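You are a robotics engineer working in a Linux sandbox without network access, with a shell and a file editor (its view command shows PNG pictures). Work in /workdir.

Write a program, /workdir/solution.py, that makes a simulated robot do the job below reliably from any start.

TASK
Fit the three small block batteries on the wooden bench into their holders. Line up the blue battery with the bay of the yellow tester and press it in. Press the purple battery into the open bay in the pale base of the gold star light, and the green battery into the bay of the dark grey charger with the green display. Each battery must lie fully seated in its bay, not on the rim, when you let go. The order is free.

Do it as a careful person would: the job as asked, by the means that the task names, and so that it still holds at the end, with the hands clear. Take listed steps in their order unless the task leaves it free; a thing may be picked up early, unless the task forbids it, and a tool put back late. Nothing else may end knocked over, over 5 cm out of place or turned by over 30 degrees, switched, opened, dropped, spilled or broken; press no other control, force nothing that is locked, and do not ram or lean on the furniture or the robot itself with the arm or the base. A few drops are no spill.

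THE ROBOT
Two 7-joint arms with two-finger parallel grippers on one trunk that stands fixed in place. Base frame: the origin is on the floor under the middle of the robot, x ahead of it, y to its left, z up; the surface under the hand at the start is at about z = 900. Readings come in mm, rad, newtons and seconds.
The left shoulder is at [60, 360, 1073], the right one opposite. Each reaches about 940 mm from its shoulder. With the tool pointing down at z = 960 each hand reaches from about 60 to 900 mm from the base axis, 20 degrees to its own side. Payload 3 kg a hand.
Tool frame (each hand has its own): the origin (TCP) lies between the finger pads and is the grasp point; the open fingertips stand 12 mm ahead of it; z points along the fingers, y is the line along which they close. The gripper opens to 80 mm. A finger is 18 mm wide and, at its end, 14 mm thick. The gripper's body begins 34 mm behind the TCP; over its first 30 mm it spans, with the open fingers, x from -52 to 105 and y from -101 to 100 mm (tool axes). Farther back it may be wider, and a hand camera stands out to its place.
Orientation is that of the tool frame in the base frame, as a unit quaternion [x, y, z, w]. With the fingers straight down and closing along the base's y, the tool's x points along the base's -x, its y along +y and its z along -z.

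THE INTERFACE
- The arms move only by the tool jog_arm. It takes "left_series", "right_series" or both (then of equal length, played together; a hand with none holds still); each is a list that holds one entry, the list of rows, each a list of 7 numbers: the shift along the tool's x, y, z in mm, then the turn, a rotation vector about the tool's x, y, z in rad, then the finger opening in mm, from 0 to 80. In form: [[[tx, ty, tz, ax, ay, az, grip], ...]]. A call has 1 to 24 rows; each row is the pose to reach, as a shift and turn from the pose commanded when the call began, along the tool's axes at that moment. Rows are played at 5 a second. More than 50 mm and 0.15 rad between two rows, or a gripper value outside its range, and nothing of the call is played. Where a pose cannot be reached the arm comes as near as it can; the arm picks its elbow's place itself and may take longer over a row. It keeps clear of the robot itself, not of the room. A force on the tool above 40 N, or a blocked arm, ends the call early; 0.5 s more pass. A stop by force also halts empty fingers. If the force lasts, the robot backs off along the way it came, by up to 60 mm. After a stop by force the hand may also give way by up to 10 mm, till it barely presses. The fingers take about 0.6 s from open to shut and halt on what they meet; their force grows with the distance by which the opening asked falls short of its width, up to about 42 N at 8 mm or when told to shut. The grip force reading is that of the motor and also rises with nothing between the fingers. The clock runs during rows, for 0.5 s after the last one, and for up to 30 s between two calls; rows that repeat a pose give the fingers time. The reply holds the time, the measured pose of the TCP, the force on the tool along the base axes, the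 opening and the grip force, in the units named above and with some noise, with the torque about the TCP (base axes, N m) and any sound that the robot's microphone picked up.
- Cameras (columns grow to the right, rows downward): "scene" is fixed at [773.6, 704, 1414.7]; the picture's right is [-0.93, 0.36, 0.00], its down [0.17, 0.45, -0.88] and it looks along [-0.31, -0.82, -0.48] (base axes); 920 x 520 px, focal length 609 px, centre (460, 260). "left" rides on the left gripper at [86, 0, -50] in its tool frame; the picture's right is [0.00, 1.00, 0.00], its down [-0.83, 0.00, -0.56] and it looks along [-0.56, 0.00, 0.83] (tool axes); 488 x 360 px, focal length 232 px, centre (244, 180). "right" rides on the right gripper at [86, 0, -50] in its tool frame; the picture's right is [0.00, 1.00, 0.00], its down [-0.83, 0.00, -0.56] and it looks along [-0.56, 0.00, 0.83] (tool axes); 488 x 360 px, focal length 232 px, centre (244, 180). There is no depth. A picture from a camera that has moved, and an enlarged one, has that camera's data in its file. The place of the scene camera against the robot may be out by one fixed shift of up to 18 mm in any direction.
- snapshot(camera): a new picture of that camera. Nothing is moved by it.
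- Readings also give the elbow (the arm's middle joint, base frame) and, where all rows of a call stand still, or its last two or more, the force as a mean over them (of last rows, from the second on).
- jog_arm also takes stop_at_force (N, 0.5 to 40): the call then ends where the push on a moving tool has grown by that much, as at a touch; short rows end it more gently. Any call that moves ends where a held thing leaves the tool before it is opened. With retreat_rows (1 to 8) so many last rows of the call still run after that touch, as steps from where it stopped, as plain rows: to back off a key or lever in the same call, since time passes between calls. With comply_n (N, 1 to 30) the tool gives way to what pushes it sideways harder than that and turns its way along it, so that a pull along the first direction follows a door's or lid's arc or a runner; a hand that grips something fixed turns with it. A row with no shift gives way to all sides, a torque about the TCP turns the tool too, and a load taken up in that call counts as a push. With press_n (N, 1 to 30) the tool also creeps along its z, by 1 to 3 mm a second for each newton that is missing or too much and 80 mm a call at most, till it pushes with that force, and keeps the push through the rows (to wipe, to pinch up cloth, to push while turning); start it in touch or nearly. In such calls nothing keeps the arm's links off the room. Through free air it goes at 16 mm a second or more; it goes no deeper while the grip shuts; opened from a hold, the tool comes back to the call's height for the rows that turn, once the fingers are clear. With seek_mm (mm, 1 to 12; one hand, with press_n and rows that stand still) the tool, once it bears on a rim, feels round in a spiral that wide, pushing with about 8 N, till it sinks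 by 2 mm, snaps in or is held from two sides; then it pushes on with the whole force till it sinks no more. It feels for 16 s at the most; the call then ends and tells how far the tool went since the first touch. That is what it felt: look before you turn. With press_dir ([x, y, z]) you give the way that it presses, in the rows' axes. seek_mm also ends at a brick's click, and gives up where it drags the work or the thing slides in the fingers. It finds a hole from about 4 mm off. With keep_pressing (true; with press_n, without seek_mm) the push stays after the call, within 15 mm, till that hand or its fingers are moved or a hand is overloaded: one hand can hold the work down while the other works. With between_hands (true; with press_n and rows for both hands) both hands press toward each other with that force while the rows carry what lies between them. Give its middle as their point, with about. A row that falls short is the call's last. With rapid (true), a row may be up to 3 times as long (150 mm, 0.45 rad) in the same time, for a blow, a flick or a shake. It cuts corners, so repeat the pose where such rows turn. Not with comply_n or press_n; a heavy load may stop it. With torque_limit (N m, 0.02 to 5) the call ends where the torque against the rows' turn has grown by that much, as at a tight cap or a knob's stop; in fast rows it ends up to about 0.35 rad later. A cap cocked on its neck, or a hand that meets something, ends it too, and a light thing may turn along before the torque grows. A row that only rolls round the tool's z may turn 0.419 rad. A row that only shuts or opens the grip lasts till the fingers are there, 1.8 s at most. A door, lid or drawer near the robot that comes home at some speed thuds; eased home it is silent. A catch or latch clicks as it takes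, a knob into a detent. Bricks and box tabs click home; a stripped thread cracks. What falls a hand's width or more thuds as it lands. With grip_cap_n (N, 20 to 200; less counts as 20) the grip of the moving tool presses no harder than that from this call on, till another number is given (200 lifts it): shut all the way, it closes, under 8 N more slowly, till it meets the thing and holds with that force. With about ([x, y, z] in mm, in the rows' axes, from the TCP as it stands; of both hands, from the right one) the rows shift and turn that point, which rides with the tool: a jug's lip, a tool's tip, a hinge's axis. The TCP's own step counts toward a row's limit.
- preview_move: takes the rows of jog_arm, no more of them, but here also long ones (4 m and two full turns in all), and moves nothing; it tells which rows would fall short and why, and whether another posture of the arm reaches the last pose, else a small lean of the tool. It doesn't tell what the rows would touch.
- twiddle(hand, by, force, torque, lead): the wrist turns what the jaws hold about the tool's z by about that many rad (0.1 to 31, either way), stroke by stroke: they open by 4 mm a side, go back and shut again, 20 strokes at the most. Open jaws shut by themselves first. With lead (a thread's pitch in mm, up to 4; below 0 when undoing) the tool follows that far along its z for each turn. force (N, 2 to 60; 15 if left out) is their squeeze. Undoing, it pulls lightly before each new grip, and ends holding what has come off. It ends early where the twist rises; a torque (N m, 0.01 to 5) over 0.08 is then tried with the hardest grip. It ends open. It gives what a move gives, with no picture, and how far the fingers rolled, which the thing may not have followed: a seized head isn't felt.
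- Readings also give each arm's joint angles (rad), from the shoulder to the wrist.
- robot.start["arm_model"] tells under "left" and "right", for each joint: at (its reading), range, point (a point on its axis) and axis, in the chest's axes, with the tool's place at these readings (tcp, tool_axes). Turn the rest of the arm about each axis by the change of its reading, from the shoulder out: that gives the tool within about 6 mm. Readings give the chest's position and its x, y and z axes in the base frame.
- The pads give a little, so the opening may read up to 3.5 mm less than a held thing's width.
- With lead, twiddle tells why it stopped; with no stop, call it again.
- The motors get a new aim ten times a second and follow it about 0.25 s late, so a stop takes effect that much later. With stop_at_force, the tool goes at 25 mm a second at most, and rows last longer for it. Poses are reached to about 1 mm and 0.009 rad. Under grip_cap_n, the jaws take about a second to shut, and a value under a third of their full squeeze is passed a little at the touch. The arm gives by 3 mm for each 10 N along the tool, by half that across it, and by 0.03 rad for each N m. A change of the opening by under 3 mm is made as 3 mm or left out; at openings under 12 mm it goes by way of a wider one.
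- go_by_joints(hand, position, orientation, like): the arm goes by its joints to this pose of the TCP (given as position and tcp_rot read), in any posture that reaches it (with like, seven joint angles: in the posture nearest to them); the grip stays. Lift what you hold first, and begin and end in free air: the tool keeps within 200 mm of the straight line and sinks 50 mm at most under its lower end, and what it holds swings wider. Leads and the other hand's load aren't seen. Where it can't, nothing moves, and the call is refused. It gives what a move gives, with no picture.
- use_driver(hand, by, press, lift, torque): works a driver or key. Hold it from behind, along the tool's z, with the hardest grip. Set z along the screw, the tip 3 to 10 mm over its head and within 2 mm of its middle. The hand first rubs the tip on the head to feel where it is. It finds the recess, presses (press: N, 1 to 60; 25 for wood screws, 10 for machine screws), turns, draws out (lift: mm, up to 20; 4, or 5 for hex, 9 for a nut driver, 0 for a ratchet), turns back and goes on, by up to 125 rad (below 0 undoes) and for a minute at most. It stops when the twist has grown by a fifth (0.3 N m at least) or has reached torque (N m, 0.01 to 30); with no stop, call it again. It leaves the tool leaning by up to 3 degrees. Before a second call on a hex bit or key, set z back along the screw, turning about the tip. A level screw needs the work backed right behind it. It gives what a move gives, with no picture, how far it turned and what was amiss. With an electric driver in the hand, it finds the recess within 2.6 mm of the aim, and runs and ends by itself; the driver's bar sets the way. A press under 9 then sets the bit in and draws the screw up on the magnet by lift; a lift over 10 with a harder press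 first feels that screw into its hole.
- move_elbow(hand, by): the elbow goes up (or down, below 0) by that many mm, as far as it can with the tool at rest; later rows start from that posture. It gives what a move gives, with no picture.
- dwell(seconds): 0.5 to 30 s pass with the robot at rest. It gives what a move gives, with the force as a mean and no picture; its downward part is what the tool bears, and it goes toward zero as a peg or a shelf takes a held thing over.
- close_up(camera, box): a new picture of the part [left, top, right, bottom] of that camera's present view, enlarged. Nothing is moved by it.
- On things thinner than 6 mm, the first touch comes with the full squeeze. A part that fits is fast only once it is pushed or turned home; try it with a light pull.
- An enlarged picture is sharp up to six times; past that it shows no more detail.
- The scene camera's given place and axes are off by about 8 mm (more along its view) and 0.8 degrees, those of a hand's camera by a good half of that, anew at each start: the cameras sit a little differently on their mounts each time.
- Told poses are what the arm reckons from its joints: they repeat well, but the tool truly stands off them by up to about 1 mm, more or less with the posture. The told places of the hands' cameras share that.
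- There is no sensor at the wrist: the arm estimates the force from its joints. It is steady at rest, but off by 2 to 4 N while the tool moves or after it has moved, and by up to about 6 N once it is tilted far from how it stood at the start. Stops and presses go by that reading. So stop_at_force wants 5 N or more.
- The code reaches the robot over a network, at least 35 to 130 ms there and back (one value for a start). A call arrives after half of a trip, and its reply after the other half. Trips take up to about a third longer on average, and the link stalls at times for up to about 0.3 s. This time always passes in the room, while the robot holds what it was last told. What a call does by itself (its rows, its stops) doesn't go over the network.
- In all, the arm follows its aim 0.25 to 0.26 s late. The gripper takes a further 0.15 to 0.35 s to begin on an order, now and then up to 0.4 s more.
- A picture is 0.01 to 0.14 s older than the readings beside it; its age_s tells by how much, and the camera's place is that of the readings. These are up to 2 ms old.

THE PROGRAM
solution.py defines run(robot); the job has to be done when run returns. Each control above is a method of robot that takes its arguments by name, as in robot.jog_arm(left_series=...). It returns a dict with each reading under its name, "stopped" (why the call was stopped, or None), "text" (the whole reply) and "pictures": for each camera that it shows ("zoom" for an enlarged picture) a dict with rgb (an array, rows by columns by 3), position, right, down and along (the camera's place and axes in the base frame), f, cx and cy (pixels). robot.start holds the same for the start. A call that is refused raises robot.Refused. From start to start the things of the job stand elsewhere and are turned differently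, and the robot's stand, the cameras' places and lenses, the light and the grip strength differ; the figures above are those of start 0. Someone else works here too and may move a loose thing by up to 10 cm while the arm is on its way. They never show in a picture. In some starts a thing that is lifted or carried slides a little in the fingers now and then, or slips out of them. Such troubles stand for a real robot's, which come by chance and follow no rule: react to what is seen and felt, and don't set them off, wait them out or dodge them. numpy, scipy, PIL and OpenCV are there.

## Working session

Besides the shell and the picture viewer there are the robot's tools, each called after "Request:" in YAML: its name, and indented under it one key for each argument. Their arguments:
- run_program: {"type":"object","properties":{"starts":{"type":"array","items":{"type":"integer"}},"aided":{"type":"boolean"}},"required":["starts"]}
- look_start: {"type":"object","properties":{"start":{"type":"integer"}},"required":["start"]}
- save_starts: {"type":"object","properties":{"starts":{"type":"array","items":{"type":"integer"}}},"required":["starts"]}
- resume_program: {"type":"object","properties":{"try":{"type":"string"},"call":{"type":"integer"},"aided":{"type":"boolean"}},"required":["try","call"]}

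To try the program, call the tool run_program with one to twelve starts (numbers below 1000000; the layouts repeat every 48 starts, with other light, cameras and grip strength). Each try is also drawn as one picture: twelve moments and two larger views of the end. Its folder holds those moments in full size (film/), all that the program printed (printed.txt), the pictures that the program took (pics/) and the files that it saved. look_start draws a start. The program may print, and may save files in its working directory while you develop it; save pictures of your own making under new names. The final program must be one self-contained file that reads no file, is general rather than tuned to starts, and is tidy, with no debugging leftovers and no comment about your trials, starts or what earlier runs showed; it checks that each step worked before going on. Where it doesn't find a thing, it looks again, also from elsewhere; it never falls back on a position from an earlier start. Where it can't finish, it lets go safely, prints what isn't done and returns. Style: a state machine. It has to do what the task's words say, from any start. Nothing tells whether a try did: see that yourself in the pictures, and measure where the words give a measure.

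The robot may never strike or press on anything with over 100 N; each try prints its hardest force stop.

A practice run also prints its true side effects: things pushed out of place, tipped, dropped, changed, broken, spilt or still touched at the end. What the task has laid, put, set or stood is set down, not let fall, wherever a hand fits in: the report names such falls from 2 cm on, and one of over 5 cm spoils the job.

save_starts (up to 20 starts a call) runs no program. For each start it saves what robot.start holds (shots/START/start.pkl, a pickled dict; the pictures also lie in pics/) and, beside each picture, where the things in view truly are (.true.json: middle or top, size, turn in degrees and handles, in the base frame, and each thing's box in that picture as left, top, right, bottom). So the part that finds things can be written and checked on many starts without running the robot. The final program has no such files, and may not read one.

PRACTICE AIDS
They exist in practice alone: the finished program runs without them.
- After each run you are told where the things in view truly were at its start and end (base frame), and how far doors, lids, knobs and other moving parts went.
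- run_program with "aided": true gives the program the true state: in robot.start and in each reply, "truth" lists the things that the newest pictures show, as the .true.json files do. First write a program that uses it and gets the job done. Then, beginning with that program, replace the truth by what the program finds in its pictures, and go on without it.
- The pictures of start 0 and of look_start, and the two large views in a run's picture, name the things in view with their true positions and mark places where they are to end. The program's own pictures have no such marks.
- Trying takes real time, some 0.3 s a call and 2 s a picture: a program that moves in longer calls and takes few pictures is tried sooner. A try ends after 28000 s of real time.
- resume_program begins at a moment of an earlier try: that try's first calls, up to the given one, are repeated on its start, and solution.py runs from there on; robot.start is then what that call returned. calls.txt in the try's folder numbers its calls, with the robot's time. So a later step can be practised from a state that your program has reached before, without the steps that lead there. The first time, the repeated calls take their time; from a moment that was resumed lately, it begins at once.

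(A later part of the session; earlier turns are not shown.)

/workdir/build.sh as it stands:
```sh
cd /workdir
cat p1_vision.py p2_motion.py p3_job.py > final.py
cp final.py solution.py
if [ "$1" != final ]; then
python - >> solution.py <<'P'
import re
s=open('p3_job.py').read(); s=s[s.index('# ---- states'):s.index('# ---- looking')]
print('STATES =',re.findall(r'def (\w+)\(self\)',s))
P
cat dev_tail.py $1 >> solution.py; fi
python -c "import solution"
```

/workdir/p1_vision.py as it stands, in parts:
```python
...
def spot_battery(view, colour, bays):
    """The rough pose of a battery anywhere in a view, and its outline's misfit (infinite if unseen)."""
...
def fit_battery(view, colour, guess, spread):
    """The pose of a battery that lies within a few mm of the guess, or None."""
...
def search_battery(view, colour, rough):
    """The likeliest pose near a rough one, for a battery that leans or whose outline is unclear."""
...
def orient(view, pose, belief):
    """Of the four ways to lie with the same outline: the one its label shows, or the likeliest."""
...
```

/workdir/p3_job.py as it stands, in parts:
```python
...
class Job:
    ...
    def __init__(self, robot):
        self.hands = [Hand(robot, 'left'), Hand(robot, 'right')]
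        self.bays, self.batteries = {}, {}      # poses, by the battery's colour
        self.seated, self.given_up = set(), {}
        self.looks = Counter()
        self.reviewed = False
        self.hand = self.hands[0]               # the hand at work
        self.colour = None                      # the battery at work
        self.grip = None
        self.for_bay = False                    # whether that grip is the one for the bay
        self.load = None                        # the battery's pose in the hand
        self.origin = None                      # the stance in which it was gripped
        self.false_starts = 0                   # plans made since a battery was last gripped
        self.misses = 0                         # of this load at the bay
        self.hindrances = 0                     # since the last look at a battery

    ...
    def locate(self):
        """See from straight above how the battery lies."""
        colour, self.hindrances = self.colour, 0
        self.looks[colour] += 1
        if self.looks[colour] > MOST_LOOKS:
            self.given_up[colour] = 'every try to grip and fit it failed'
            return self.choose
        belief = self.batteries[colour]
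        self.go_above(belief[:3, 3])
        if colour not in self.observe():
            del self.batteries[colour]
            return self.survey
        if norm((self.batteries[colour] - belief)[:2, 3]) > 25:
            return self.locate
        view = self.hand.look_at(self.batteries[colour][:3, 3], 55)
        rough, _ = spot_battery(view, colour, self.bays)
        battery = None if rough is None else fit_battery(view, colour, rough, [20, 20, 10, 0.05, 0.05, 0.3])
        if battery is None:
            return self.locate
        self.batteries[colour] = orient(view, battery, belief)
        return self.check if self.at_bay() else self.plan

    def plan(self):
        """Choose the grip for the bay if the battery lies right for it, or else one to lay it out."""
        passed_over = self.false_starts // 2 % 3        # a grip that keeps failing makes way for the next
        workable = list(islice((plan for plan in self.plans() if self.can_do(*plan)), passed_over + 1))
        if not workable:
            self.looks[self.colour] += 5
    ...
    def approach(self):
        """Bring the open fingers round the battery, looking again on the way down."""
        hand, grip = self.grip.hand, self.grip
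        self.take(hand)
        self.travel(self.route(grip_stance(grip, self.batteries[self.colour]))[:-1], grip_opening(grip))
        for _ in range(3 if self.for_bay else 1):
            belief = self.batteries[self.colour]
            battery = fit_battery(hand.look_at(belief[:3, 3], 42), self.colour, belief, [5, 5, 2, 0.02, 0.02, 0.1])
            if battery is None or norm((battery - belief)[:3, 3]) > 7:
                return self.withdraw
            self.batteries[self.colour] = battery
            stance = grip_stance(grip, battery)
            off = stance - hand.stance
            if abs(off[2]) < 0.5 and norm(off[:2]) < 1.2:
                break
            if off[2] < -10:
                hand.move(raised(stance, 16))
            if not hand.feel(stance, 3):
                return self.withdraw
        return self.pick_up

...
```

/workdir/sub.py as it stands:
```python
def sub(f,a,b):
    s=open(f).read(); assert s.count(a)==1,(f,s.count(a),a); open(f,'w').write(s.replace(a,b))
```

```bash
cd /workdir; cat p1_vision.py
```

```text
"""Fit the blue, purple and green block batteries into the bays of their holders.

A state machine (Job) takes one battery at a time.  The hand cameras are calibrated on the
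finger pads and then place batteries and bays by fitting their edges.  A battery goes into its
bay held high up by its ends, so that the fingers stay above the rim; one that does not lie
right for that grip is first laid out in front of its holder.

Lengths are in mm and angles in degrees.  A pose is a 4 x 4 matrix.  A battery's x points to its
terminals and its z out of its label.  A bay's origin is the middle of its floor, its x points to
the brass contacts and its y to the back of the holder.
"""
from collections import Counter, namedtuple
from contextlib import suppress
from itertools import islice, product

import cv2
import numpy as np
from numpy.linalg import inv, norm
from scipy.ndimage import gaussian_filter1d, map_coordinates
from scipy.optimize import least_squares
from scipy.spatial.transform import Rotation

BENCH = 900.0
BODY = np.array([43.1, 25.5, 16.5])     # a battery without its terminals
ROUNDING = 2.3                          # of the body's edges
TERMINALS = 4.0                         # how far they stand out
CORNERS = np.array(list(product((-0.5, 0.5), repeat=3)))

# A battery's paint: range of hue, least saturation, and a mix of R, G, B in which it stands out.
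Paint = namedtuple('Paint', 'hues saturation mix')
PAINTS = {'blue': Paint((204, 238), 0.38, (-1, 0, 1)),
          'green': Paint((88, 160), 0.27, (-1, 1, 0)),
          'purple': Paint((245, 310), 0.27, (0, -1, 1))}

# A holder: the height of its bay's floor over the bench, its look from above as patches
# (x0, x1, y0, y1, RGB), and as blocks (x0, x1, y0, y1, top) its solid parts and the room that is
# left to its neighbours at the ends of the bench; all in the bay's frame.
Holder = namedtuple('Holder', 'name floor patches blocks')
WOOD, BLACK = (170, 140, 100), (45, 45, 46)
BAY_PATCH, BAY_BLOCK = (-29, 29, -18, 18, BLACK), (-29, 29, -18, 18, 11.5)
DISPLAY = (-11, -52, 0)                 # of the charger; it is as green as the battery
HOLDERS = {
    'blue': Holder('yellow tester', 30.7,
                   [(-49, 49, -121, 27, (185, 150, 50)), BAY_PATCH,
                    (-32, 32, -61, -34, (100, 112, 105)), (-11, 11, -102, -80, (160, 60, 60))],
                   [(-50, 50, -120, 30, -0.7), BAY_BLOCK, (-14, 14, -105, -77, 5),
                    (-450, -355, -300, 0, 112), (-430, -235, -65, 200, 190)]),
    'green': Holder('charger', 32.7,
                    [(-50, 50, -81, 38, (66, 68, 72)), BAY_PATCH, (-34, 12, -60, -44, (45, 100, 60))],
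                    [(-50, 50, -80, 40, -0.7), BAY_BLOCK]),
    'purple': Holder('star light', 22.7,
                     [(-65, 133, -47, 75, (175, 172, 166)), BAY_PATCH, (86, 105, -19, 0, BLACK)],
                     [(-65, 135, -45, 115, -0.7), BAY_BLOCK, (83, 107, -22, 2, 5),
                      (-39, 39, 24, 48, 64), (-108, 178, 58, 115, 330), (280, 480, -20, 200, 280)])}


# ---------------------------------------------------------------- poses

def frame(position=(0, 0, 0), axes=np.eye(3)):
    pose = np.eye(4)
    pose[:3, :3], pose[:3, 3] = axes, position
    return pose


def step(six):
    """The pose of a shift and a rotation vector (in rad)."""
    return frame(six[:3], Rotation.from_rotvec(six[3:]).as_matrix())


def step_between(start, end):
    change = inv(start) @ end
    return np.r_[change[:3, 3], Rotation.from_matrix(change[:3, :3]).as_rotvec()]


def turn(axis, angle):
    return frame(axes=Rotation.from_euler(axis, angle, degrees=True).as_matrix())


def level(position, yaw):
    return frame(position) @ turn('z', yaw)


def place(pose, points):
    """Points given in a pose's frame (or in those of a stack of poses), seen from outside."""
    points = np.asarray(points, float)
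    origin = pose[..., :3, 3] if pose.ndim == 2 else pose[..., None, :3, 3]
    return points @ np.swapaxes(pose[..., :3, :3], -1, -2) + origin


def heading(pose, axis=0):
    return np.degrees(np.arctan2(pose[1, axis], pose[0, axis]))


def slant(pose):
    """How far the pose's z leans from the upright."""
    return np.degrees(np.arccos(np.clip(pose[2, 2], -1, 1)))


def wrap(angle):
    return (angle + 180) % 360 - 180


# ---------------------------------------------------------------- pictures

CAMERA_MOUNT = frame((86, 0, -50), [[0, -0.8269, -0.5624], [1, 0, 0], [0, -0.5624, 0.8269]])


def told_pose(picture):
    """Where the robot takes the camera of a picture to be."""
    axes = Rotation.from_matrix(np.stack([picture[name] for name in ('right', 'down', 'along')], 1))
    return frame(picture['position'], axes.as_matrix())


class Camera:
    """A pinhole camera at a pose."""

    def __init__(self, pose, picture):
        self.pose, self.eye = pose, pose[:3, 3]
        self.focal = picture['f']
        self.centre = np.array([picture['cx'], picture['cy']]) - 0.5

    def project(self, points):
        local = (points - self.eye) @ self.pose[:3, :3]
        return self.centre + self.focal * local[..., :2] / np.maximum(local[..., 2:], 1)

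    def cast(self, pixel, height):
        """The point at that height which the pixel shows."""
        ray = self.pose[:3, :3] @ np.r_[(pixel - self.centre) / self.focal, 1]
        return self.eye + ray * (height - self.eye[2]) / min(ray[2], -0.1)

    def scale(self, point):
        """Pixels to a mm at a point."""
        return self.focal / max((point - self.eye) @ self.pose[:3, 2], 1)


class View(Camera):
    """A picture of a hand camera that sits at `mount` on a tool."""

    def __init__(self, picture, tool, mount):
        super().__init__(tool @ mount, picture)
        self.tool = tool
        self.rgb = cv2.GaussianBlur(picture['rgb'].astype(np.float32), (0, 0), 0.7)
        self.brightness = np.log(self.rgb.mean(2) + 10)
        self.hsv = cv2.cvtColor(self.rgb / 255, cv2.COLOR_RGB2HSV)

    def painted(self, colour):
        hue, saturation, value = cv2.split(self.hsv)
        low, high = PAINTS[colour].hues
        return (hue > low) & (hue < high) & (saturation > 0.22) & (saturation * value > 0.06)

    def paint(self, colour):
        """An image that is about 1 on that paint and lower around it."""
        image = self.rgb @ np.float32(PAINTS[colour].mix)
        return np.maximum(image / np.median(image[self.painted(colour)]), -0.2)

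    def flatten(self, image, pose, half, pitch):
        """The image redrawn on the x-y plane of a pose: columns along x, rows along y."""
        xs, ys = (np.arange(-h, h + 1e-6, pitch) for h in half)
        grid = np.stack(np.broadcast_arrays(xs, ys[:, None], 0), -1)
        pixels = self.project(place(pose, grid)).astype(np.float32)
        outside = np.median(image[::8, ::8], axis=(0, 1)).tolist()
        return cv2.remap(image, pixels, None, cv2.INTER_LINEAR, borderValue=outside)


def sample(image, pixels):
    return map_coordinates(image, [pixels[..., 1], pixels[..., 0]], order=1, cval=np.nan)


# An edge of a model is three rows: its two ends, and the direction to its brighter side.

def search_edges(view, image, edges, guess, ranges):
    """The step from the guess, out of a grid of steps, that has the edges most bright-on-dark."""
    steps = np.array(list(product(*ranges)), float)
    poses = np.tile(np.eye(4), (len(steps), 1, 1))
    poses[:, :3, :3], poses[:, :3, 3] = Rotation.from_rotvec(steps[:, 3:]).as_matrix(), steps[:, :3]
    poses = guess @ poses
    bright, dark = (sample(image, view.project(place(poses, edges[:, :2].mean(1) + side * edges[:, 2])))
                    for side in (1.2, -1.2))
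    return poses[np.nan_to_num(np.clip(bright - dark, -0.2, 0.4)).sum(1).argmax()]


def trace_edges(view, image, edges, pose, reach):
    """Where, within `reach` pixels of each edge, the image rises most: pixel, normal, weight."""
    ends = view.project(place(pose, edges[:, :2]))
    along = ends[:, 1] - ends[:, 0]
    normal = along[:, ::-1] * [1, -1] / (norm(along, axis=1, keepdims=True) + 1e-9)
    brighter = view.project(place(pose, edges[:, 0] + edges[:, 2])) - ends[:, 0]
    normal *= np.sign(np.sum(normal * brighter, axis=1, keepdims=True))
    offsets = np.arange(-reach - 2, reach + 2.01, 0.25)
    points = ends[:, :1] + np.linspace(0, 1, 9)[:, None] * along[:, None]
    profile = sample(image, points[:, :, None] + offsets[:, None] * normal[:, None, None]).mean(1)
    rise = 4 * np.nan_to_num(gaussian_filter1d(profile, 2.5, axis=1, order=1))[:, 8:-8]
    offsets = offsets[8:-8]
    best = (rise * (1 - 0.5 * (offsets / reach) ** 2)).argmax(1)
    weight = np.clip(rise[np.arange(len(edges)), best] / 0.025 - 1, 0, 1)
    return ends.mean(1) + offsets[best, None] * normal, normal, weight


def fit_edges(view, image, model, pose, guess, spread, reaches):
    """Move a pose till the edges that model(pose) gives lie on those of the image.

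    `spread` says how far the result may be expected to differ from the guess (mm and rad), and
    `reaches` how far to look in each round.  Gives the pose and the share of edges that were met.
    """
    for reach in reaches:
        edges = model(pose)
        middles = edges[:, :2].mean(1)
        reach = max(1.5, reach * view.scale(place(pose, middles.mean(0))))
        found, normal, weight = trace_edges(view, image, edges, pose, reach)

        def misfit(moved):
            return np.sum((view.project(place(moved, middles)) - found) * normal, axis=1) / reach

        def residuals(six):
            moved = pose @ step(six)
            error = 4 * weight * misfit(moved)
            return np.r_[np.sign(error) * np.sqrt(np.log1p(error ** 2)), step_between(guess, moved) / spread]

        best = least_squares(residuals, np.zeros(6), x_scale=[1, 1, 1, 0.02, 0.02, 0.02], max_nfev=15)
        pose = pose @ step(best.x)
    return pose, np.mean(weight * (np.abs(misfit(pose)) < 0.5))


# ---------------------------------------------------------------- the hand camera's true place

def pad_edges():
    """The outline of the two dark pads of the open gripper, in the frame of the camera's mount."""
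    edges = np.array([[(8, 41.5, 10.5), (8, 47, 10.5), (0, 0, 1)],
                      [(8.75, 49.05, 8), (8.75, 49.05, 2), (0, 1, 0)],
                      [(8.75, 49.05, 2), (8.75, 49.05, -4), (0, 1, 0)],
                      [(6, 47, -6), (0, 47, -6), (0, 1, 0)],
                      [(0, 47, -6), (-5.5, 47, -6), (0, 1, 0)],
                      [(-8.75, 41, -4.7), (-8.75, 44.5, -4.7), (0, 0, -1)],
                      [(-8.75, 40.05, -4), (-8.75, 40.05, -1), (0, -1, 0)]])
    edges = np.concatenate([edges, edges * [1, -1, 1]])
    edges[:, :2] -= CAMERA_MOUNT[:3, 3]
    return edges @ CAMERA_MOUNT[:3, :3]


def calibrate(picture):
    """The camera's true pose on the tool, from a picture of the open fingers; None if unclear."""
    view, edges = View(picture, frame(), CAMERA_MOUNT), pad_edges()
    shifts = np.arange(-12, 12.1), np.arange(-12, 12.1), np.arange(-20, 20.1, 2)
    pose = search_edges(view, view.brightness, edges, view.pose, (*shifts, [0], [0], [0]))
    pose, met = fit_edges(view, view.brightness, lambda _: edges, pose, view.pose,
                          [4, 4, 6, 0.007, 0.007, 0.007], (2.5, 1.2, 0.7))
    return CAMERA_MOUNT @ inv(pose) @ view.pose if met > 0.65 else None


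# ---------------------------------------------------------------- holders

def tints(rgb):
    red, green, blue = cv2.split(np.log(np.float32(rgb) + 12))
    return cv2.merge([(red + green + blue) / 3, (red + green) / 2 - blue, red - green])


def find_holder(view, colour):
    """The rough pose of the bay for that colour of battery in a wide view, or None."""
    holder, pitch, half = HOLDERS[colour], 3, 330
    low = np.array(holder.patches[0][0:4:2]) - 30
    high = np.array(holder.patches[0][1:4:2]) + 30
    image = cv2.GaussianBlur(tints(view.rgb), (0, 0), 1)
    middle = view.cast(view.centre, BENCH + holder.floor)

    def match(yaw, sides=(0, 0)):
        drawing = np.full((*(high - low)[::-1], 3), WOOD, np.float32)
        for number, (x0, x1, y0, y1, rgb) in enumerate(holder.patches):
            for dx, dy in np.linspace((0, 0), sides, 1 if number else 4).astype(int) - low:
                drawing[y0 + dy:y1 + dy, x0 + dx:x1 + dx] = rgb
        template, plane = tints(cv2.blur(drawing, (5, 5))[::pitch, ::pitch]), level(middle, yaw)
        scores = cv2.matchTemplate(view.flatten(image, plane, (half, half), pitch), template, cv2.TM_CCOEFF_NORMED)
        _, score, _, corner = cv2.minMaxLoc(scores)
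        return score, yaw, plane @ frame((*(np.array(corner) * pitch - half - low), 0))

    _, rough, pose = max(match(yaw) for yaw in range(-180, 180, 10))
    eye = place(inv(pose), view.eye)
    sides = np.clip(eye[:2] * holder.floor / (eye[2] + holder.floor), -28, 28)
    score, _, pose = max(match(yaw, sides) for yaw in range(rough - 10, rough + 11, 2))
    return pose if score > 0.62 else None


def metal_edges():
    """The outlines of a bay's two brass contacts and of its steel clip."""
    edges = []
    for x0, x1, y0, y1, z in ((24.65, 27.55, 1.25, 11.7, 11.3), (24.65, 27.55, -11.7, -1.25, 11.3),
                              (-26.2, -23.7, -7.9, 7.9, 8.0)):
        cuts = np.linspace(y0 + 1, y1 - 1, int((y1 - y0) / 3.9) + 1)
        for x, inward in ((x0, 1), (x1, -1)):
            edges += [[(x, a, z), (x, b, z), (inward, 0, 0)] for a, b in zip(cuts, cuts[1:])]
        for y, inward in ((y0, 1), (y1, -1)):
            edges += [[(x0 + 0.6, y, z), (x1 - 0.6, y, z), (0, inward, 0)]]
    return np.array(edges)


def fit_bay(view, guess):
    """The pose of an empty bay that lies within about 10 mm of the guess, or None."""
    edges, shifts = metal_edges(), np.arange(-10, 10.1, 0.8)
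    pose = search_edges(view, view.brightness, edges, guess,
                        (shifts, shifts, (-5, 0, 5), [0], [0], np.radians(np.arange(-9, 10, 3))))
    pose, met = fit_edges(view, view.brightness, lambda _: edges, pose, guess,
                          [20, 20, 3, 0.002, 0.002, 0.3], (1.5, 0.9, 0.6))
    return level(pose[:3, 3], heading(pose)) if met > 0.65 else None


# ---------------------------------------------------------------- batteries

def ground_behind(view, pixel, bays):
    """The height of the holder, or else the bench, on which a battery seen at that pixel lies."""
    for colour, bay in bays.items():
        x, y, _ = place(inv(bay), view.cast(pixel, bay[2, 3] + BODY[2] / 2))
        x0, x1, y0, y1, _ = HOLDERS[colour].blocks[0]
        if x0 < x < x1 and y0 < y < y1:
            return bay[2, 3]
    return BENCH


def spot_battery(view, colour, bays):
    """The rough pose of a battery anywhere in a view, and its outline's misfit (infinite if unseen)."""
    mask = view.painted(colour).astype(np.uint8)
    outlines, _ = cv2.findContours(mask, cv2.RETR_EXTERNAL, cv2.CHAIN_APPROX_SIMPLE)
    angles = np.radians(np.arange(0, 180, 15))
    across = np.array([np.cos(angles), np.sin(angles)])
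    turns = np.array([turn('z', yaw) @ lie for yaw in range(0, 180, 6)
                      for lie in (frame(), turn('x', 90), turn('y', -90))])
    shapes = place(turns, CORNERS * (BODY - ROUNDING * 0.8))
    shapes[..., 2] = np.maximum(shapes[..., 2], 0)
    half_heights = np.abs(turns[:, 2, :3]) @ BODY / 2
    sightings = [(None, np.inf)]
    for hull in (cv2.convexHull(outline)[:, 0] for outline in outlines if cv2.contourArea(outline) > 30):
        moments = cv2.moments(hull)
        pixel = np.array([moments['m10'], moments['m01']]) / moments['m00']
        ground = ground_behind(view, pixel, bays)
        point = view.cast(pixel, ground)
        area = moments['m00'] / view.scale(point) ** 2
        inside = (cv2.fillConvexPoly(np.zeros_like(mask), hull, 1) & mask) > 0
        display = 'green' in bays and area < 900 and norm(point - place(bays['green'], DISPLAY)) < 20
        if display or not 200 < area < 4000 or np.median(view.hsv[inside, 1]) < PAINTS[colour].saturation:
            continue
        centres = np.array([view.cast(pixel, ground + 1.4 * half) - (0, 0, 0.4 * half) for half in half_heights])
        widths = np.ptp(view.project(shapes + centres[:, None]) @ across, axis=1)
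        misfits = np.sqrt(np.mean((widths - np.ptp(hull @ across, axis=0) - 1.5) ** 2, axis=1))
        misfits = misfits / view.scale(point) + (half_heights - BODY[2] / 2) / 8
        best = misfits.argmin()
        sightings.append((frame(centres[best]) @ turns[best], misfits[best]))
    return min(sightings, key=lambda sighting: sighting[1])


def top_edges(view, pose):
    """The edges of a battery's upper face that hide the side below them.

    The sides mirror the wood and have no clear colour, so an edge above a side in view is left out.
    """
    core, eye, edges = BODY / 2 - ROUNDING, place(inv(pose), view.eye), []
    upright = np.abs(pose[2, :3]).argmax()
    up = np.eye(3)[upright] * np.sign(pose[2, upright])
    for axis, sign in product(np.delete(np.eye(3), upright, 0), (-1, 1)):
        side = sign * np.cross(axis, up)
        middle, half = (side + up) * core, axis @ core
        angle = np.arctan2((eye - middle) @ up, (middle - eye) @ side)
        if angle < np.radians(93):
            cuts = np.linspace(-half, half, int(half / 2.2) + 1)[:, None] * axis
            cuts += middle + ROUNDING * (np.sin(angle) * side + np.cos(angle) * up)
            edges += [(a, b, -side) for a, b in zip(cuts, cuts[1:])]
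    return np.array(edges)


def fit_battery(view, colour, guess, spread):
    """The pose of a battery that lies within a few mm of the guess, or None."""
    if view.painted(colour).sum() < 100:
        return None
    pose, met = fit_edges(view, view.paint(colour), lambda pose: top_edges(view, pose), guess, guess, spread,
                          (6, 3, 1.5, 0.8))
    return pose if met > 0.75 else None


def search_battery(view, colour, rough):
    """The likeliest pose near a rough one, for a battery that leans or whose outline is unclear."""
    about_upright = frame(axes=rough[:3, :3].T)
    edges = top_edges(view, rough) @ rough[:3, :3].T
    shifts, leans = np.arange(-15, 15.1, 1.5), (-0.35, 0, 0.35)
    pose = search_edges(view, view.paint(colour), edges, rough @ about_upright,
                        (shifts, shifts, [3], leans, leans, np.radians(np.arange(-30, 31, 5))))
    return pose @ inv(about_upright)


def read_label(view, pose):
    """+1 if the face on the pose's +z bears the label, reading along +x; -1 if against; else 0."""
    face = view.flatten(view.rgb.min(2), pose @ frame((0, 0, BODY[2] / 2)), (17, 6), 0.5)
    ink = (face > 1.35 * np.percentile(face, 30))[4:-4].mean(0)
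    first, back, ahead, last = (ink[34 + 2 * x0:34 + 2 * x1].mean() for x0, x1 in ((-14, -8), (-6, -2), (2, 6), (8, 14)))
    return int(np.sign(back - ahead)) if min(first, last, abs(back - ahead)) > 0.15 else 0


def orient(view, pose, belief):
    """Of the four ways to lie with the same outline: the one its label shows, or the likeliest."""
    ways = [pose] + [pose @ turn(axis, 180) for axis in 'xyz']
    for way in ways:
        if way[2, 2] > 0.7 and read_label(view, way) > 0:
            return way
    blank = [way for way in ways if way[2, 2] <= 0.7]
    return min(blank, key=lambda way: norm(step_between(belief, way)[3:]))
```

```bash
cd /workdir; cat p2_motion.py
```

```text
# ---------------------------------------------------------------- the arms
#
# A stance is (x, y, z, yaw, tilt) of the TCP.  The yaw is the heading of the tool's x, the camera's
# side, and the tilt leans the fingers that way, about the line along which they close.

WORK_TILT = 42          # reaches the far bays, clears the lid and has the camera look down
LOOK_TILT = 20          # has what is straight below in view, with the wrist well bent
TRAVEL_HEIGHT = BENCH + 150
HOVER = 30              # the last stretch above a grip is upright, and the hand looks from its top
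TOUCH = 9               # newtons that end a slow move
GIVE = 0.33             # mm that the arm gives for each newton


class Hindered(Exception):
    """A move was refused, was stopped or fell short, or its load slipped out."""


class NoWay(Hindered):
    """No clear way in reach leads to the goal."""


def tool_pose(stances):
    stances = np.asarray(stances, float)
    yaw, tilt = np.radians(stances[..., 3]), np.radians(stances[..., 4])
    x = np.stack([np.cos(tilt) * np.cos(yaw), np.cos(tilt) * np.sin(yaw), np.sin(tilt)], -1)
    z = np.stack([np.sin(tilt) * np.cos(yaw), np.sin(tilt) * np.sin(yaw), -np.cos(tilt)], -1)
    poses = np.zeros((*stances.shape[:-1], 4, 4))
    poses[..., :3, :] = np.stack([x, np.cross(z, x), z, stances[..., :3]], -1)
    poses[..., 3, 3] = 1
    return poses


def raised(stance, by):
    return np.asarray(stance, float) + (0, 0, by, 0, 0)


def tip_drop(tilt):
    """How far the fingers' lowest corner lies below the TCP."""
    return 12.1 * np.cos(np.radians(tilt)) + 9 * np.abs(np.sin(np.radians(tilt)))


def camera_ahead(tilt):
    return (tool_pose([0, 0, 0, 0, tilt]) @ CAMERA_MOUNT)[0, 3]


def in_steps(way, shift, angle):
    """The stances along straight lines through those of the way, in steps of that size at most."""
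    stances = []
    for start, end in zip(way, way[1:]):
        change = np.subtract(end, start)
        count = int(np.ceil(max(norm(change[:3]) / shift, norm(change[3:]) / angle, 1)))
        stances += list(np.linspace(start, end, count + 1)[1:])
    return np.array(stances)


class Hand:
    """One arm, with its gripper and its camera."""

    def __init__(self, robot, side):
        self.robot, self.side = robot, side
        self.outward = 1 if side == 'left' else -1
        self.shoulder = np.add(robot.start['chest position'], robot.start['arm_model'][side]['point'][0])
        self.rest = np.array([450, 380 * self.outward, BENCH + 290, 180 * self.outward, 0], float)
        self.lens = robot.start['pictures'][side]
        self.opening = 80
        self.read(robot.start)
        self.adopt(self.measured)
        self.told_mount = frame(place(inv(self.measured), self.lens['position']), CAMERA_MOUNT[:3, :3])
        self.mount, self.calibrated = self.told_mount, False

    def read(self, reply):
        axes = Rotation.from_quat(reply[self.side + '_tcp_rot']).as_matrix()
        self.measured = frame(reply[self.side + '_position'], axes)
        self.width = reply[self.side + '_gripper_width']
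        self.squeeze = reply[self.side + '_gripper_force']
        self.joints = np.array(reply[self.side + '_joint angles'])

    def adopt(self, tool):
        """Reckon the next move from this pose of the tool."""
        tilt = np.degrees(np.arctan2(tool[2, 0], -tool[2, 2]))
        self.tool, self.stance = tool, self.wound([*tool[:3, 3], heading(tool, 1) + 90, tilt])

    def holds(self):
        return self.opening == 0 and self.width > 10 and self.squeeze > 5

    def twisted(self):
        """Whether the upper arm or the forearm has rolled far, on its way to a joint's end."""
        return np.abs(self.joints[[2, 4]]).max() > 1.1

    def bearing(self, points):
        offset = np.asarray(points)[..., :2] - self.shoulder[:2]
        return np.degrees(np.arctan2(offset[..., 1], offset[..., 0]))

    def wound(self, stances):
        """The stances with their yaw on the turn that the last joint's range covers."""
        stances = np.array(stances, float)
        middle = self.bearing(stances) + 135 * self.outward
        stances[..., 3] = middle + wrap(stances[..., 3] - middle)
        return stances

    def slack(self, stances):
        """How much farther the arm could stretch."""
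        fingers = tool_pose(stances)[..., :3, 2]
        arm = np.asarray(stances)[..., :3] - 207 * fingers - self.shoulder
        return 712 - np.hypot(np.sum(arm * fingers, -1), norm(np.cross(arm, fingers), axis=-1) - 88)

    def leeway(self, stances):
        """What is left of the arm's stretch (mm) or of the last joint's range (degrees), the lesser."""
        twist = np.asarray(stances)[..., 3] - self.bearing(stances) - 135 * self.outward
        return np.minimum(self.slack(stances), 158 - np.abs(twist))

    def drawn_in(self, stance):
        """The stance, brought as much nearer to the shoulder as it takes to reach it with ease."""
        stance = np.array(stance, float)
        inward = self.shoulder[:2] - stance[:2]
        stance[:2] += 1.1 * max(10 - self.slack(stance), 0) * inward / norm(inward)
        return stance

    def ask(self, control, **arguments):
        try:
            return control(**arguments)
        except self.robot.Refused as refusal:
            raise Hindered(refusal) from refusal

    def call(self, control, steps, **options):
        rows = [[*map(float, six), self.opening] for six in steps]
        return self.ask(control, **{self.side + '_series': [rows]}, **options)

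    def reaches(self, way):
        """Whether the robot's own preview finds the whole way in reach."""
        steps = [np.zeros(6)]
        for tool in tool_pose(in_steps([self.stance, *way], 1000, 80)):
            six = step_between(self.tool, tool)
            other = np.r_[six[:3], six[3:] * (1 - 2 * np.pi / max(norm(six[3:]), 1e-6))]
            steps.append(min(six, other, key=lambda option: norm(option - steps[-1])))
        try:
            return 'fall short' not in self.call(self.robot.preview_move, steps[1:25])['text']
        except Hindered:
            return False

    def play(self, tools, **options):
        """Jog through poses of the tool; gives why the hand was stopped, if it was."""
        tools = [self.tool @ step(step_between(self.tool, tools[0]) / 2), *tools]
        for part in np.array_split(tools, (len(tools) + 23) // 24):
            reply = self.call(self.robot.jog_arm, [step_between(self.tool, tool) for tool in part], **options)
            self.read(reply)
            miss = step_between(part[-1], self.measured)
            self.adopt(self.measured if reply['stopped'] or norm(miss[:3]) > 3 else part[-1])
            if reply['stopped'] or norm(miss[:3]) > 12 or norm(miss[3:]) > 0.08:
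                return reply['stopped'] or 'fell short'
        return None

    def move(self, *way):
        """Go through the stances, more gently with a load, and come to rest at the last."""
        pace = (25, 6) if self.opening == 0 else (42, 8)
        trouble = self.play(tool_pose(in_steps([self.stance, *way, way[-1]], *pace)))
        if trouble:
            raise Hindered(trouble)

    def feel(self, stance, pace):
        """Go slowly toward a stance, by `pace` mm a row; gives whether nothing stopped the hand."""
        return not self.play(tool_pose(in_steps([self.stance, stance, stance], pace, 3)), stop_at_force=TOUCH)

    def untwist(self):
        """From near the resting place, go there by the joints, in a posture like the first one."""
        rest = tool_pose(self.rest)
        self.read(self.ask(self.robot.go_by_joints, hand=self.side, position=rest[:3, 3].tolist(),
                           orientation=Rotation.from_matrix(rest[:3, :3]).as_quat().tolist(),
                           like=list(self.robot.start[self.side + '_joint angles'])))
        self.adopt(self.measured)

    def grip(self, opening):
        self.opening = float(opening)
        self.read(self.call(self.robot.jog_arm, np.zeros((3, 6))))

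    def press_down(self, force):
        """Press straight down with that force, then ease the arm off it."""
        down = -self.tool[2, :3]
        self.call(self.robot.jog_arm, np.zeros((14, 6)), press_n=force, press_dir=down.tolist())
        self.read(self.call(self.robot.jog_arm, [np.r_[-down * GIVE * force, 0, 0, 0]] * 2))
        self.adopt(self.measured)

    def view(self, picture):
        return View(picture, told_pose(picture) @ inv(self.told_mount), self.mount)

    def look(self):
        """A wide view.  The first clear sight of the open fingers calibrates the camera."""
        picture = self.robot.snapshot(camera=self.side)['pictures'][self.side]
        mount = calibrate(picture) if not self.calibrated and self.opening == 80 else None
        if mount is not None:
            self.mount, self.calibrated = mount, True
        return self.view(picture)

    def look_at(self, point, half):
        """An enlarged view that shows `half` mm round a point."""
        camera = Camera(self.tool @ self.mount, self.lens)
        limit = np.array([self.lens['cx'], self.lens['cy']])
        size = limit * np.clip(half * camera.scale(point) / limit[1], 1 / 6, 1)
        middle = np.clip(camera.project(point), size, 2 * limit - size)
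        box = [int(edge) for edge in (*(middle - size), *(middle + size))]
        view = self.view(self.robot.close_up(camera=self.side, box=box)['pictures']['zoom'])
        self.adopt(view.tool)
        return view


# ---------------------------------------------------------------- room for the hand

def hand_points(shut, opened, load=None):
    """Points on the underside of the hand, its fingers between two openings, and on a battery in it."""
    inner, outer = shut / 2, opened / 2
    layers = [(-14, 14, 0, 101, -34), (-31, 31, 0, 101, -50),                   # body
              (-52, -52, 0, 45, -50), (-52, -52, 0, 45, -90),                   # box on its back
              (31, 104, 0, 22, -56), (118, 118, 0, 22, -77),                    # camera
              (-9, 9, inner, outer + 14, 12), (-9, 9, inner, outer + 14, -5),   # fingers
              (-10, 10, inner + 8, outer + 21, -14), (-11, 11, inner + 12, outer + 27, -23)]
    points = [(x, side * y, z) for x0, x1, y0, y1, z in layers for side in (-1, 1)
              for x in np.linspace(x0, x1, int(np.ceil((x1 - x0) / 16)) + 1)
              for y in np.linspace(y0, y1, int(np.ceil((y1 - y0) / 13)) + 1)]
    return np.array(points if load is None else [*points, *place(load, CORNERS * (BODY + (2 * TERMINALS, 0, 0)))])


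def clearance(stances, points, obstacles):
    """For each stance, the least gap between the points and the boxes (pose, low corner, high corner)."""
    tools, gaps = tool_pose(stances), np.full(np.shape(stances)[:-1], 50.0)
    for pose, low, high in obstacles:
        local = place(inv(pose) @ tools, points)
        gaps = np.minimum(gaps, np.maximum(low - local, local - high).max(-1).min(-1))
    return gaps


def find_ways(hand, start, goal, points, obstacles, lowest):
    """Clear ways up, across at `lowest` or higher, and down to the goal; the lowest first."""
    goal = hand.wound(goal)
    ends = sorted((start[:2], goal[:2]), key=lambda end: norm(end - hand.shoulder[:2]))
    turning_spots = [*ends, None] if abs(goal[3] - start[3]) > 50 else [None, *ends]
    for height, spot in product(max(start[2], goal[2], lowest) + np.arange(0, 151, 15), turning_spots):
        first, last = (raised(end, min(height - end[2], HOVER)) for end in (start, goal))
        turning = [] if spot is None else [np.r_[spot, end[2:]] for end in (start, goal)]
        across = [hand.drawn_in(raised(stance, height - stance[2])) for stance in (start, *turning, goal)]
        stances = in_steps([first, *across, last], 25, 12)
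        aside = np.minimum(*(norm((stances - end)[:, [0, 1, 3, 4]], axis=1) for end in (start, goal)))
        in_reach = hand.leeway(stances).min() > min(hand.leeway(start), 0) - 3
        if in_reach and np.all(clearance(stances, points, obstacles)[aside > 1] > 5):
            yield [first, *across, last, goal]
```

```bash
cd /workdir; cat sub.py dev_tail.py x_drop.py; python - <<'P'
from sub import sub
sub('p3_job.py', """        rough, _ = spot_battery(view, colour, self.bays)
        battery = None if rough is None else fit_battery(view, colour, rough, [20, 20, 10, 0.05, 0.05, 0.3])
        if battery is None:
            return self.locate
        self.batteries[colour] = orient(view, battery, belief)
""", """        rough, _ = spot_battery(view, colour, self.bays)
        if rough is None:
            return self.locate
        battery = fit_battery(view, colour, rough, [20, 20, 10, 0.05, 0.05, 0.3])
        self.unclear = 0 if battery is not None else self.unclear + 1
        if self.unclear == 1:
            return self.locate
        if self.unclear:
            self.batteries[colour] = orient(view, search_battery(view, colour, rough), belief)
            return self.plan
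        self.batteries[colour] = orient(view, battery, belief)
""")
sub('p3_job.py', """            if battery is None or norm((battery - belief)[:3, 3]) > 7:
                return self.withdraw
""", """            if battery is None and self.unclear:
                battery = belief
            if battery is None or norm((battery - belief)[:3, 3]) > 7:
                return self.withdraw
""")
sub('p3_job.py', """        self.false_starts = 0                   # plans made since a battery was last gripped
""", """        self.unclear = 0                        # looks in a row at a battery whose edges did not fit
        self.false_starts = 0                   # plans made since a battery was last gripped
""")
P
sh build.sh final
```

```text
def sub(f,a,b):
    s=open(f).read(); assert s.count(a)==1,(f,s.count(a),a); open(f,'w').write(s.replace(a,b))


# ======== development only
import time as _time, traceback as _tb
np.set_printoptions(precision=1, suppress=True, linewidth=200)
def log(*a):
    with open('log.txt', 'a') as f: print(*a, file=f)
def _p(P): return None if P is None else '%s yaw %.1f sl %.1f' % (P[:3, 3], heading(P), slant(P))
def _wrap_state(name):
    f = getattr(Job, name)
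    def g(self):
        t = _time.process_time(); log('==', name, self.colour, self.hand.side, self.hand.stance, self.hand.joints)
        try: r = f(self)
        except Hindered as e: log('   HINDERED', repr(e)); raise
        except Exception: log('CRASH', _tb.format_exc()); raise
        if name == 'plan' and self.grip: log('   grip', self.grip.hand.side, self.grip[1:], 'for_bay', self.for_bay, 'cpu %.1f' % (_time.process_time() - t))
        if name == 'pick_up': log('   width', self.hand.width, self.hand.squeeze)
        return r
    g.__name__ = name; setattr(Job, name, g)
for _n in STATES: _wrap_state(_n)
def _wrap_fn(name, show):
    f = globals()[name]
    def g(*a):
        r = f(*a); show(a, r); return r
    globals()[name] = g
def _show_bat(a, r):
    s = '' if r is None else 'h %.1f' % (a[0].tool[2, 3] - tip_drop(np.degrees(np.arctan2(a[0].tool[2, 0], -a[0].tool[2, 2]))) - underside(r))
    log('   bat', _p(r), s, '' if r is not None else 'guess ' + _p(a[2]))
_wrap_fn('fit_battery', _show_bat)
_wrap_fn('fit_bay', lambda a, r: log('   bay', _p(r), '' if r is not None else 'guess ' + _p(a[1])))
_wrap_fn('calibrate', lambda a, r: log('   cal', None if r is None else step_between(CAMERA_MOUNT, r)[:3]))
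_wrap_fn('is_seated', lambda a, r: log('   seated', r, place(inv(a[1]), a[0][:3, 3]) - SEAT))
_call = Hand.call
def _call2(self, control, steps, **o):
    r = _call(self, control, steps, **o)
    if 'fall short' in r['text']: log('   PREVIEW', r['text'][:230].replace('\n', ' '))
    elif r.get('stopped') or 'out of reach' in r['text']: log('   STOP', r.get('stopped'), r.get(self.side + '_position'), r.get(self.side + '_force'), r.get(self.side + '_gripper_width'), r['text'][:160].replace('\n', ' '))
    elif 'press_n' in o: log('   press', r[self.side + '_position'], r[self.side + '_force'], r[self.side + '_gripper_width'])
    return r
Hand.call = _call2
_untwist = Hand.untwist
def _untwist2(self):
    j = self.joints; _untwist(self); log('   UNTWIST', self.side, j, self.joints, self.stance)
Hand.untwist = _untwist2

_line = Job.line_up; _seen = Counter()
DROPS = [dict(blue=(34, 12), green=(78, 20), purple=(45, 8)), dict(blue=(92, 0), green=(34, 10), purple=(20, 34)),
         dict(blue=(120, 20), green=(60, 4), purple=(55, 12)), dict(blue=(60, 5), green=(88, 15), purple=(38, 4))]
def line_up(self):
    k = int(self.hands[0].robot.start['left_position'][0] * 10 + self.hands[0].robot.start['right_position'][1] * 10) % 4
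    k = {853150: 0, 903150: 1, 803150: 2, 853200: 3}.get(int(round(self.bays['blue'][0, 3] - 3, -1) + 3) * 1000 + int(round(self.bays['blue'][1, 3], -1)), k)
    n = _seen[self.colour]
    if n < 2:
        _seen[self.colour] += 1
        d = DROPS[k][self.colour][n]
        self.bring(self.before_bay(d) + (0, (2, -3)[n], 0, 0, 0))
        log('XX drop', self.colour, d)
        self.hand.grip(60); self.hand.move(raised(self.hand.stance, 14)); self.hand.grip(0)
        raise Hindered('drop%d' % d)
    return _line(self)
Job.line_up = line_up
```

Request:
run_program:
  starts: [300,301]

```text
start 300: the program ran to its end; ended at 1401 s after 662 calls; force stops 0; side effects: none; picture: runs/026_start300/film.png
truly, at the start (base frame, mm): rechargeable battery middle [772.0, 358.0, 908.0], turned -62.0 degrees; battery tester bay top [853.0, 200.0, 930.0], turned -90.0 degrees; rechargeable battery middle [593.0, -126.0, 908.0], turned 80.0 degrees; star light battery bay top [843.0, -295.0, 922.0], turned -90.0 degrees; rechargeable battery middle [683.0, 62.0, 908.0], turned -39.0 degrees; battery charger bay top [830.0, -10.0, 932.0], turned -90.0 degrees; battery tester test key middle [762.0, 200.0, 931.0], slid to -0.0 (shut 0.0, open 2.0); star marquee light middle [878.0, -330.0, 1075.0], turned -90.0 degrees; star light battery lid middle [880.0, -295.0, 954.0], turned to 85.0 degrees (shut 0.0, open 85.0); battery tester middle [808.0, 200.0, 921.0], turned -90.0 degrees; star marquee light power switch middle [833.0, -390.0, 923.0], slid to -0.0 (shut 0.0, open 2.0)
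truly, at the end (base frame, mm): rechargeable battery middle [854.0, 198.0, 939.0], turned -90.0 degrees; battery tester bay top [854.0, 198.0, 930.0], turned -91.0 degrees; rechargeable battery middle [727.0, -293.0, 913.0], turned 90.0 degrees; star light battery bay top [843.0, -295.0, 922.0], turned -90.0 degrees; rechargeable battery middle [830.0, -12.0, 941.0], turned -90.0 degrees; battery charger bay top [831.0, -12.0, 932.0], turned -91.0 degrees; bubble mix beaker middle [618.0, 600.0, 970.0], turned 180.0 degrees; battery tester test key middle [763.0, 199.0, 931.0], slid to -0.0 (shut 0.0, open 2.0)
truly, parts that move: battery tester test key slides from 0 (shut) to 2 (open) mm: -0 at the start, -0 to -0 on the way, -0 at the end; star light battery lid turns from 0 (shut) to 85 (open) degrees: 85 at the start, 85 to 85 on the way, 85 at the end; star marquee light power switch slides from 0 (shut) to 2 (open) mm: -0 at the start, -0 to -0 on the way, -0 at the end; bubble machine power switch slides from 0 (shut) to 2 (open) mm: -0 at the start, -0 to -0 on the way, -0 at the end; bubble wand wheel turns from 0 (shut) to 360 (open) degrees: 0 at the start, 0 to 0 on the way, 0 at the end; hire bench first drawer slides from 0 (shut) to 320 (open) mm: 0 at the start, 0 to 0 on the way, 0 at the end; hire bench second drawer slides from 0 (shut) to 320 (open) mm: 0 at the start, 0 to 0 on the way, 0 at the end; mirror ball globe turns from 0 (shut) to 360 (open) degrees: -0 at the start, -0 to -0 on the way, -0 at the end
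Not done: the purple battery is not seated in the star light; every try to grip and fit it failed.

start 301: the program ran to its end; ended at 271 s after 150 calls; force stops 0; side effects: none; picture: runs/026_start301/film.png
truly, at the start (base frame, mm): rechargeable battery middle [709.0, 160.0, 908.0], turned 146.0 degrees; battery tester bay top [853.0, 250.0, 930.0], turned -90.0 degrees; rechargeable battery middle [759.0, -221.0, 908.0], turned -115.0 degrees; star light battery bay top [843.0, -245.0, 922.0], turned -90.0 degrees; rechargeable battery middle [642.0, -151.0, 908.0], turned -104.0 degrees; battery charger bay top [830.0, 40.0, 932.0], turned -90.0 degrees; battery tester test key middle [762.0, 250.0, 931.0], slid to -0.0 (shut 0.0, open 2.0); battery tester middle [808.0, 250.0, 921.0], turned -90.0 degrees; star marquee light middle [878.0, -280.0, 1075.0], turned -90.0 degrees; star marquee light power switch middle [833.0, -340.0, 923.0], slid to -0.0 (shut 0.0, open 2.0); star light battery lid middle [881.0, -245.0, 954.0], turned to 85.0 degrees (shut 0.0, open 85.0); battery charger middle [810.0, 40.0, 922.0], turned -90.0 degrees; hire bench first drawer middle [701.0, 442.0, 797.0], slid to 0.0 (shut 0.0, open 320.0); bubble mix beaker middle [618.0, 650.0, 970.0], turned 180.0 degrees
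truly, at the end (base frame, mm): rechargeable battery middle [853.0, 248.0, 939.0], turned -90.0 degrees; battery tester bay top [853.0, 248.0, 930.0], turned -91.0 degrees; rechargeable battery middle [843.0, -245.0, 931.0], turned -89.0 degrees; star light battery bay top [843.0, -245.0, 922.0], turned -90.0 degrees; rechargeable battery middle [830.0, 39.0, 941.0], turned -90.0 degrees; battery charger bay top [830.0, 40.0, 932.0], turned -90.0 degrees; battery tester test key middle [762.0, 250.0, 931.0], slid to -0.0 (shut 0.0, open 2.0)
truly, parts that move: battery tester test key slides from 0 (shut) to 2 (open) mm: -0 at the start, -0 to -0 on the way, -0 at the end; star marquee light power switch slides from 0 (shut) to 2 (open) mm: -0 at the start, -0 to -0 on the way, -0 at the end; star light battery lid turns from 0 (shut) to 85 (open) degrees: 85 at the start, 85 to 85 on the way, 85 at the end; hire bench first drawer slides from 0 (shut) to 320 (open) mm: 0 at the start, 0 to 0 on the way, 0 at the end; bubble wand wheel turns from 0 (shut) to 360 (open) degrees: 0 at the start, 0 to 0 on the way, 0 at the end; hire bench second drawer slides from 0 (shut) to 320 (open) mm: 0 at the start, 0 to 0 on the way, 0 at the end; mirror ball globe turns from 0 (shut) to 360 (open) degrees: -0 at the start, -0 to -0 on the way, -0 at the end; mirror ball power switch slides from 0 (shut) to 2 (open) mm: -0 at the start, -0 to -0 on the way, -0 at the end
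```

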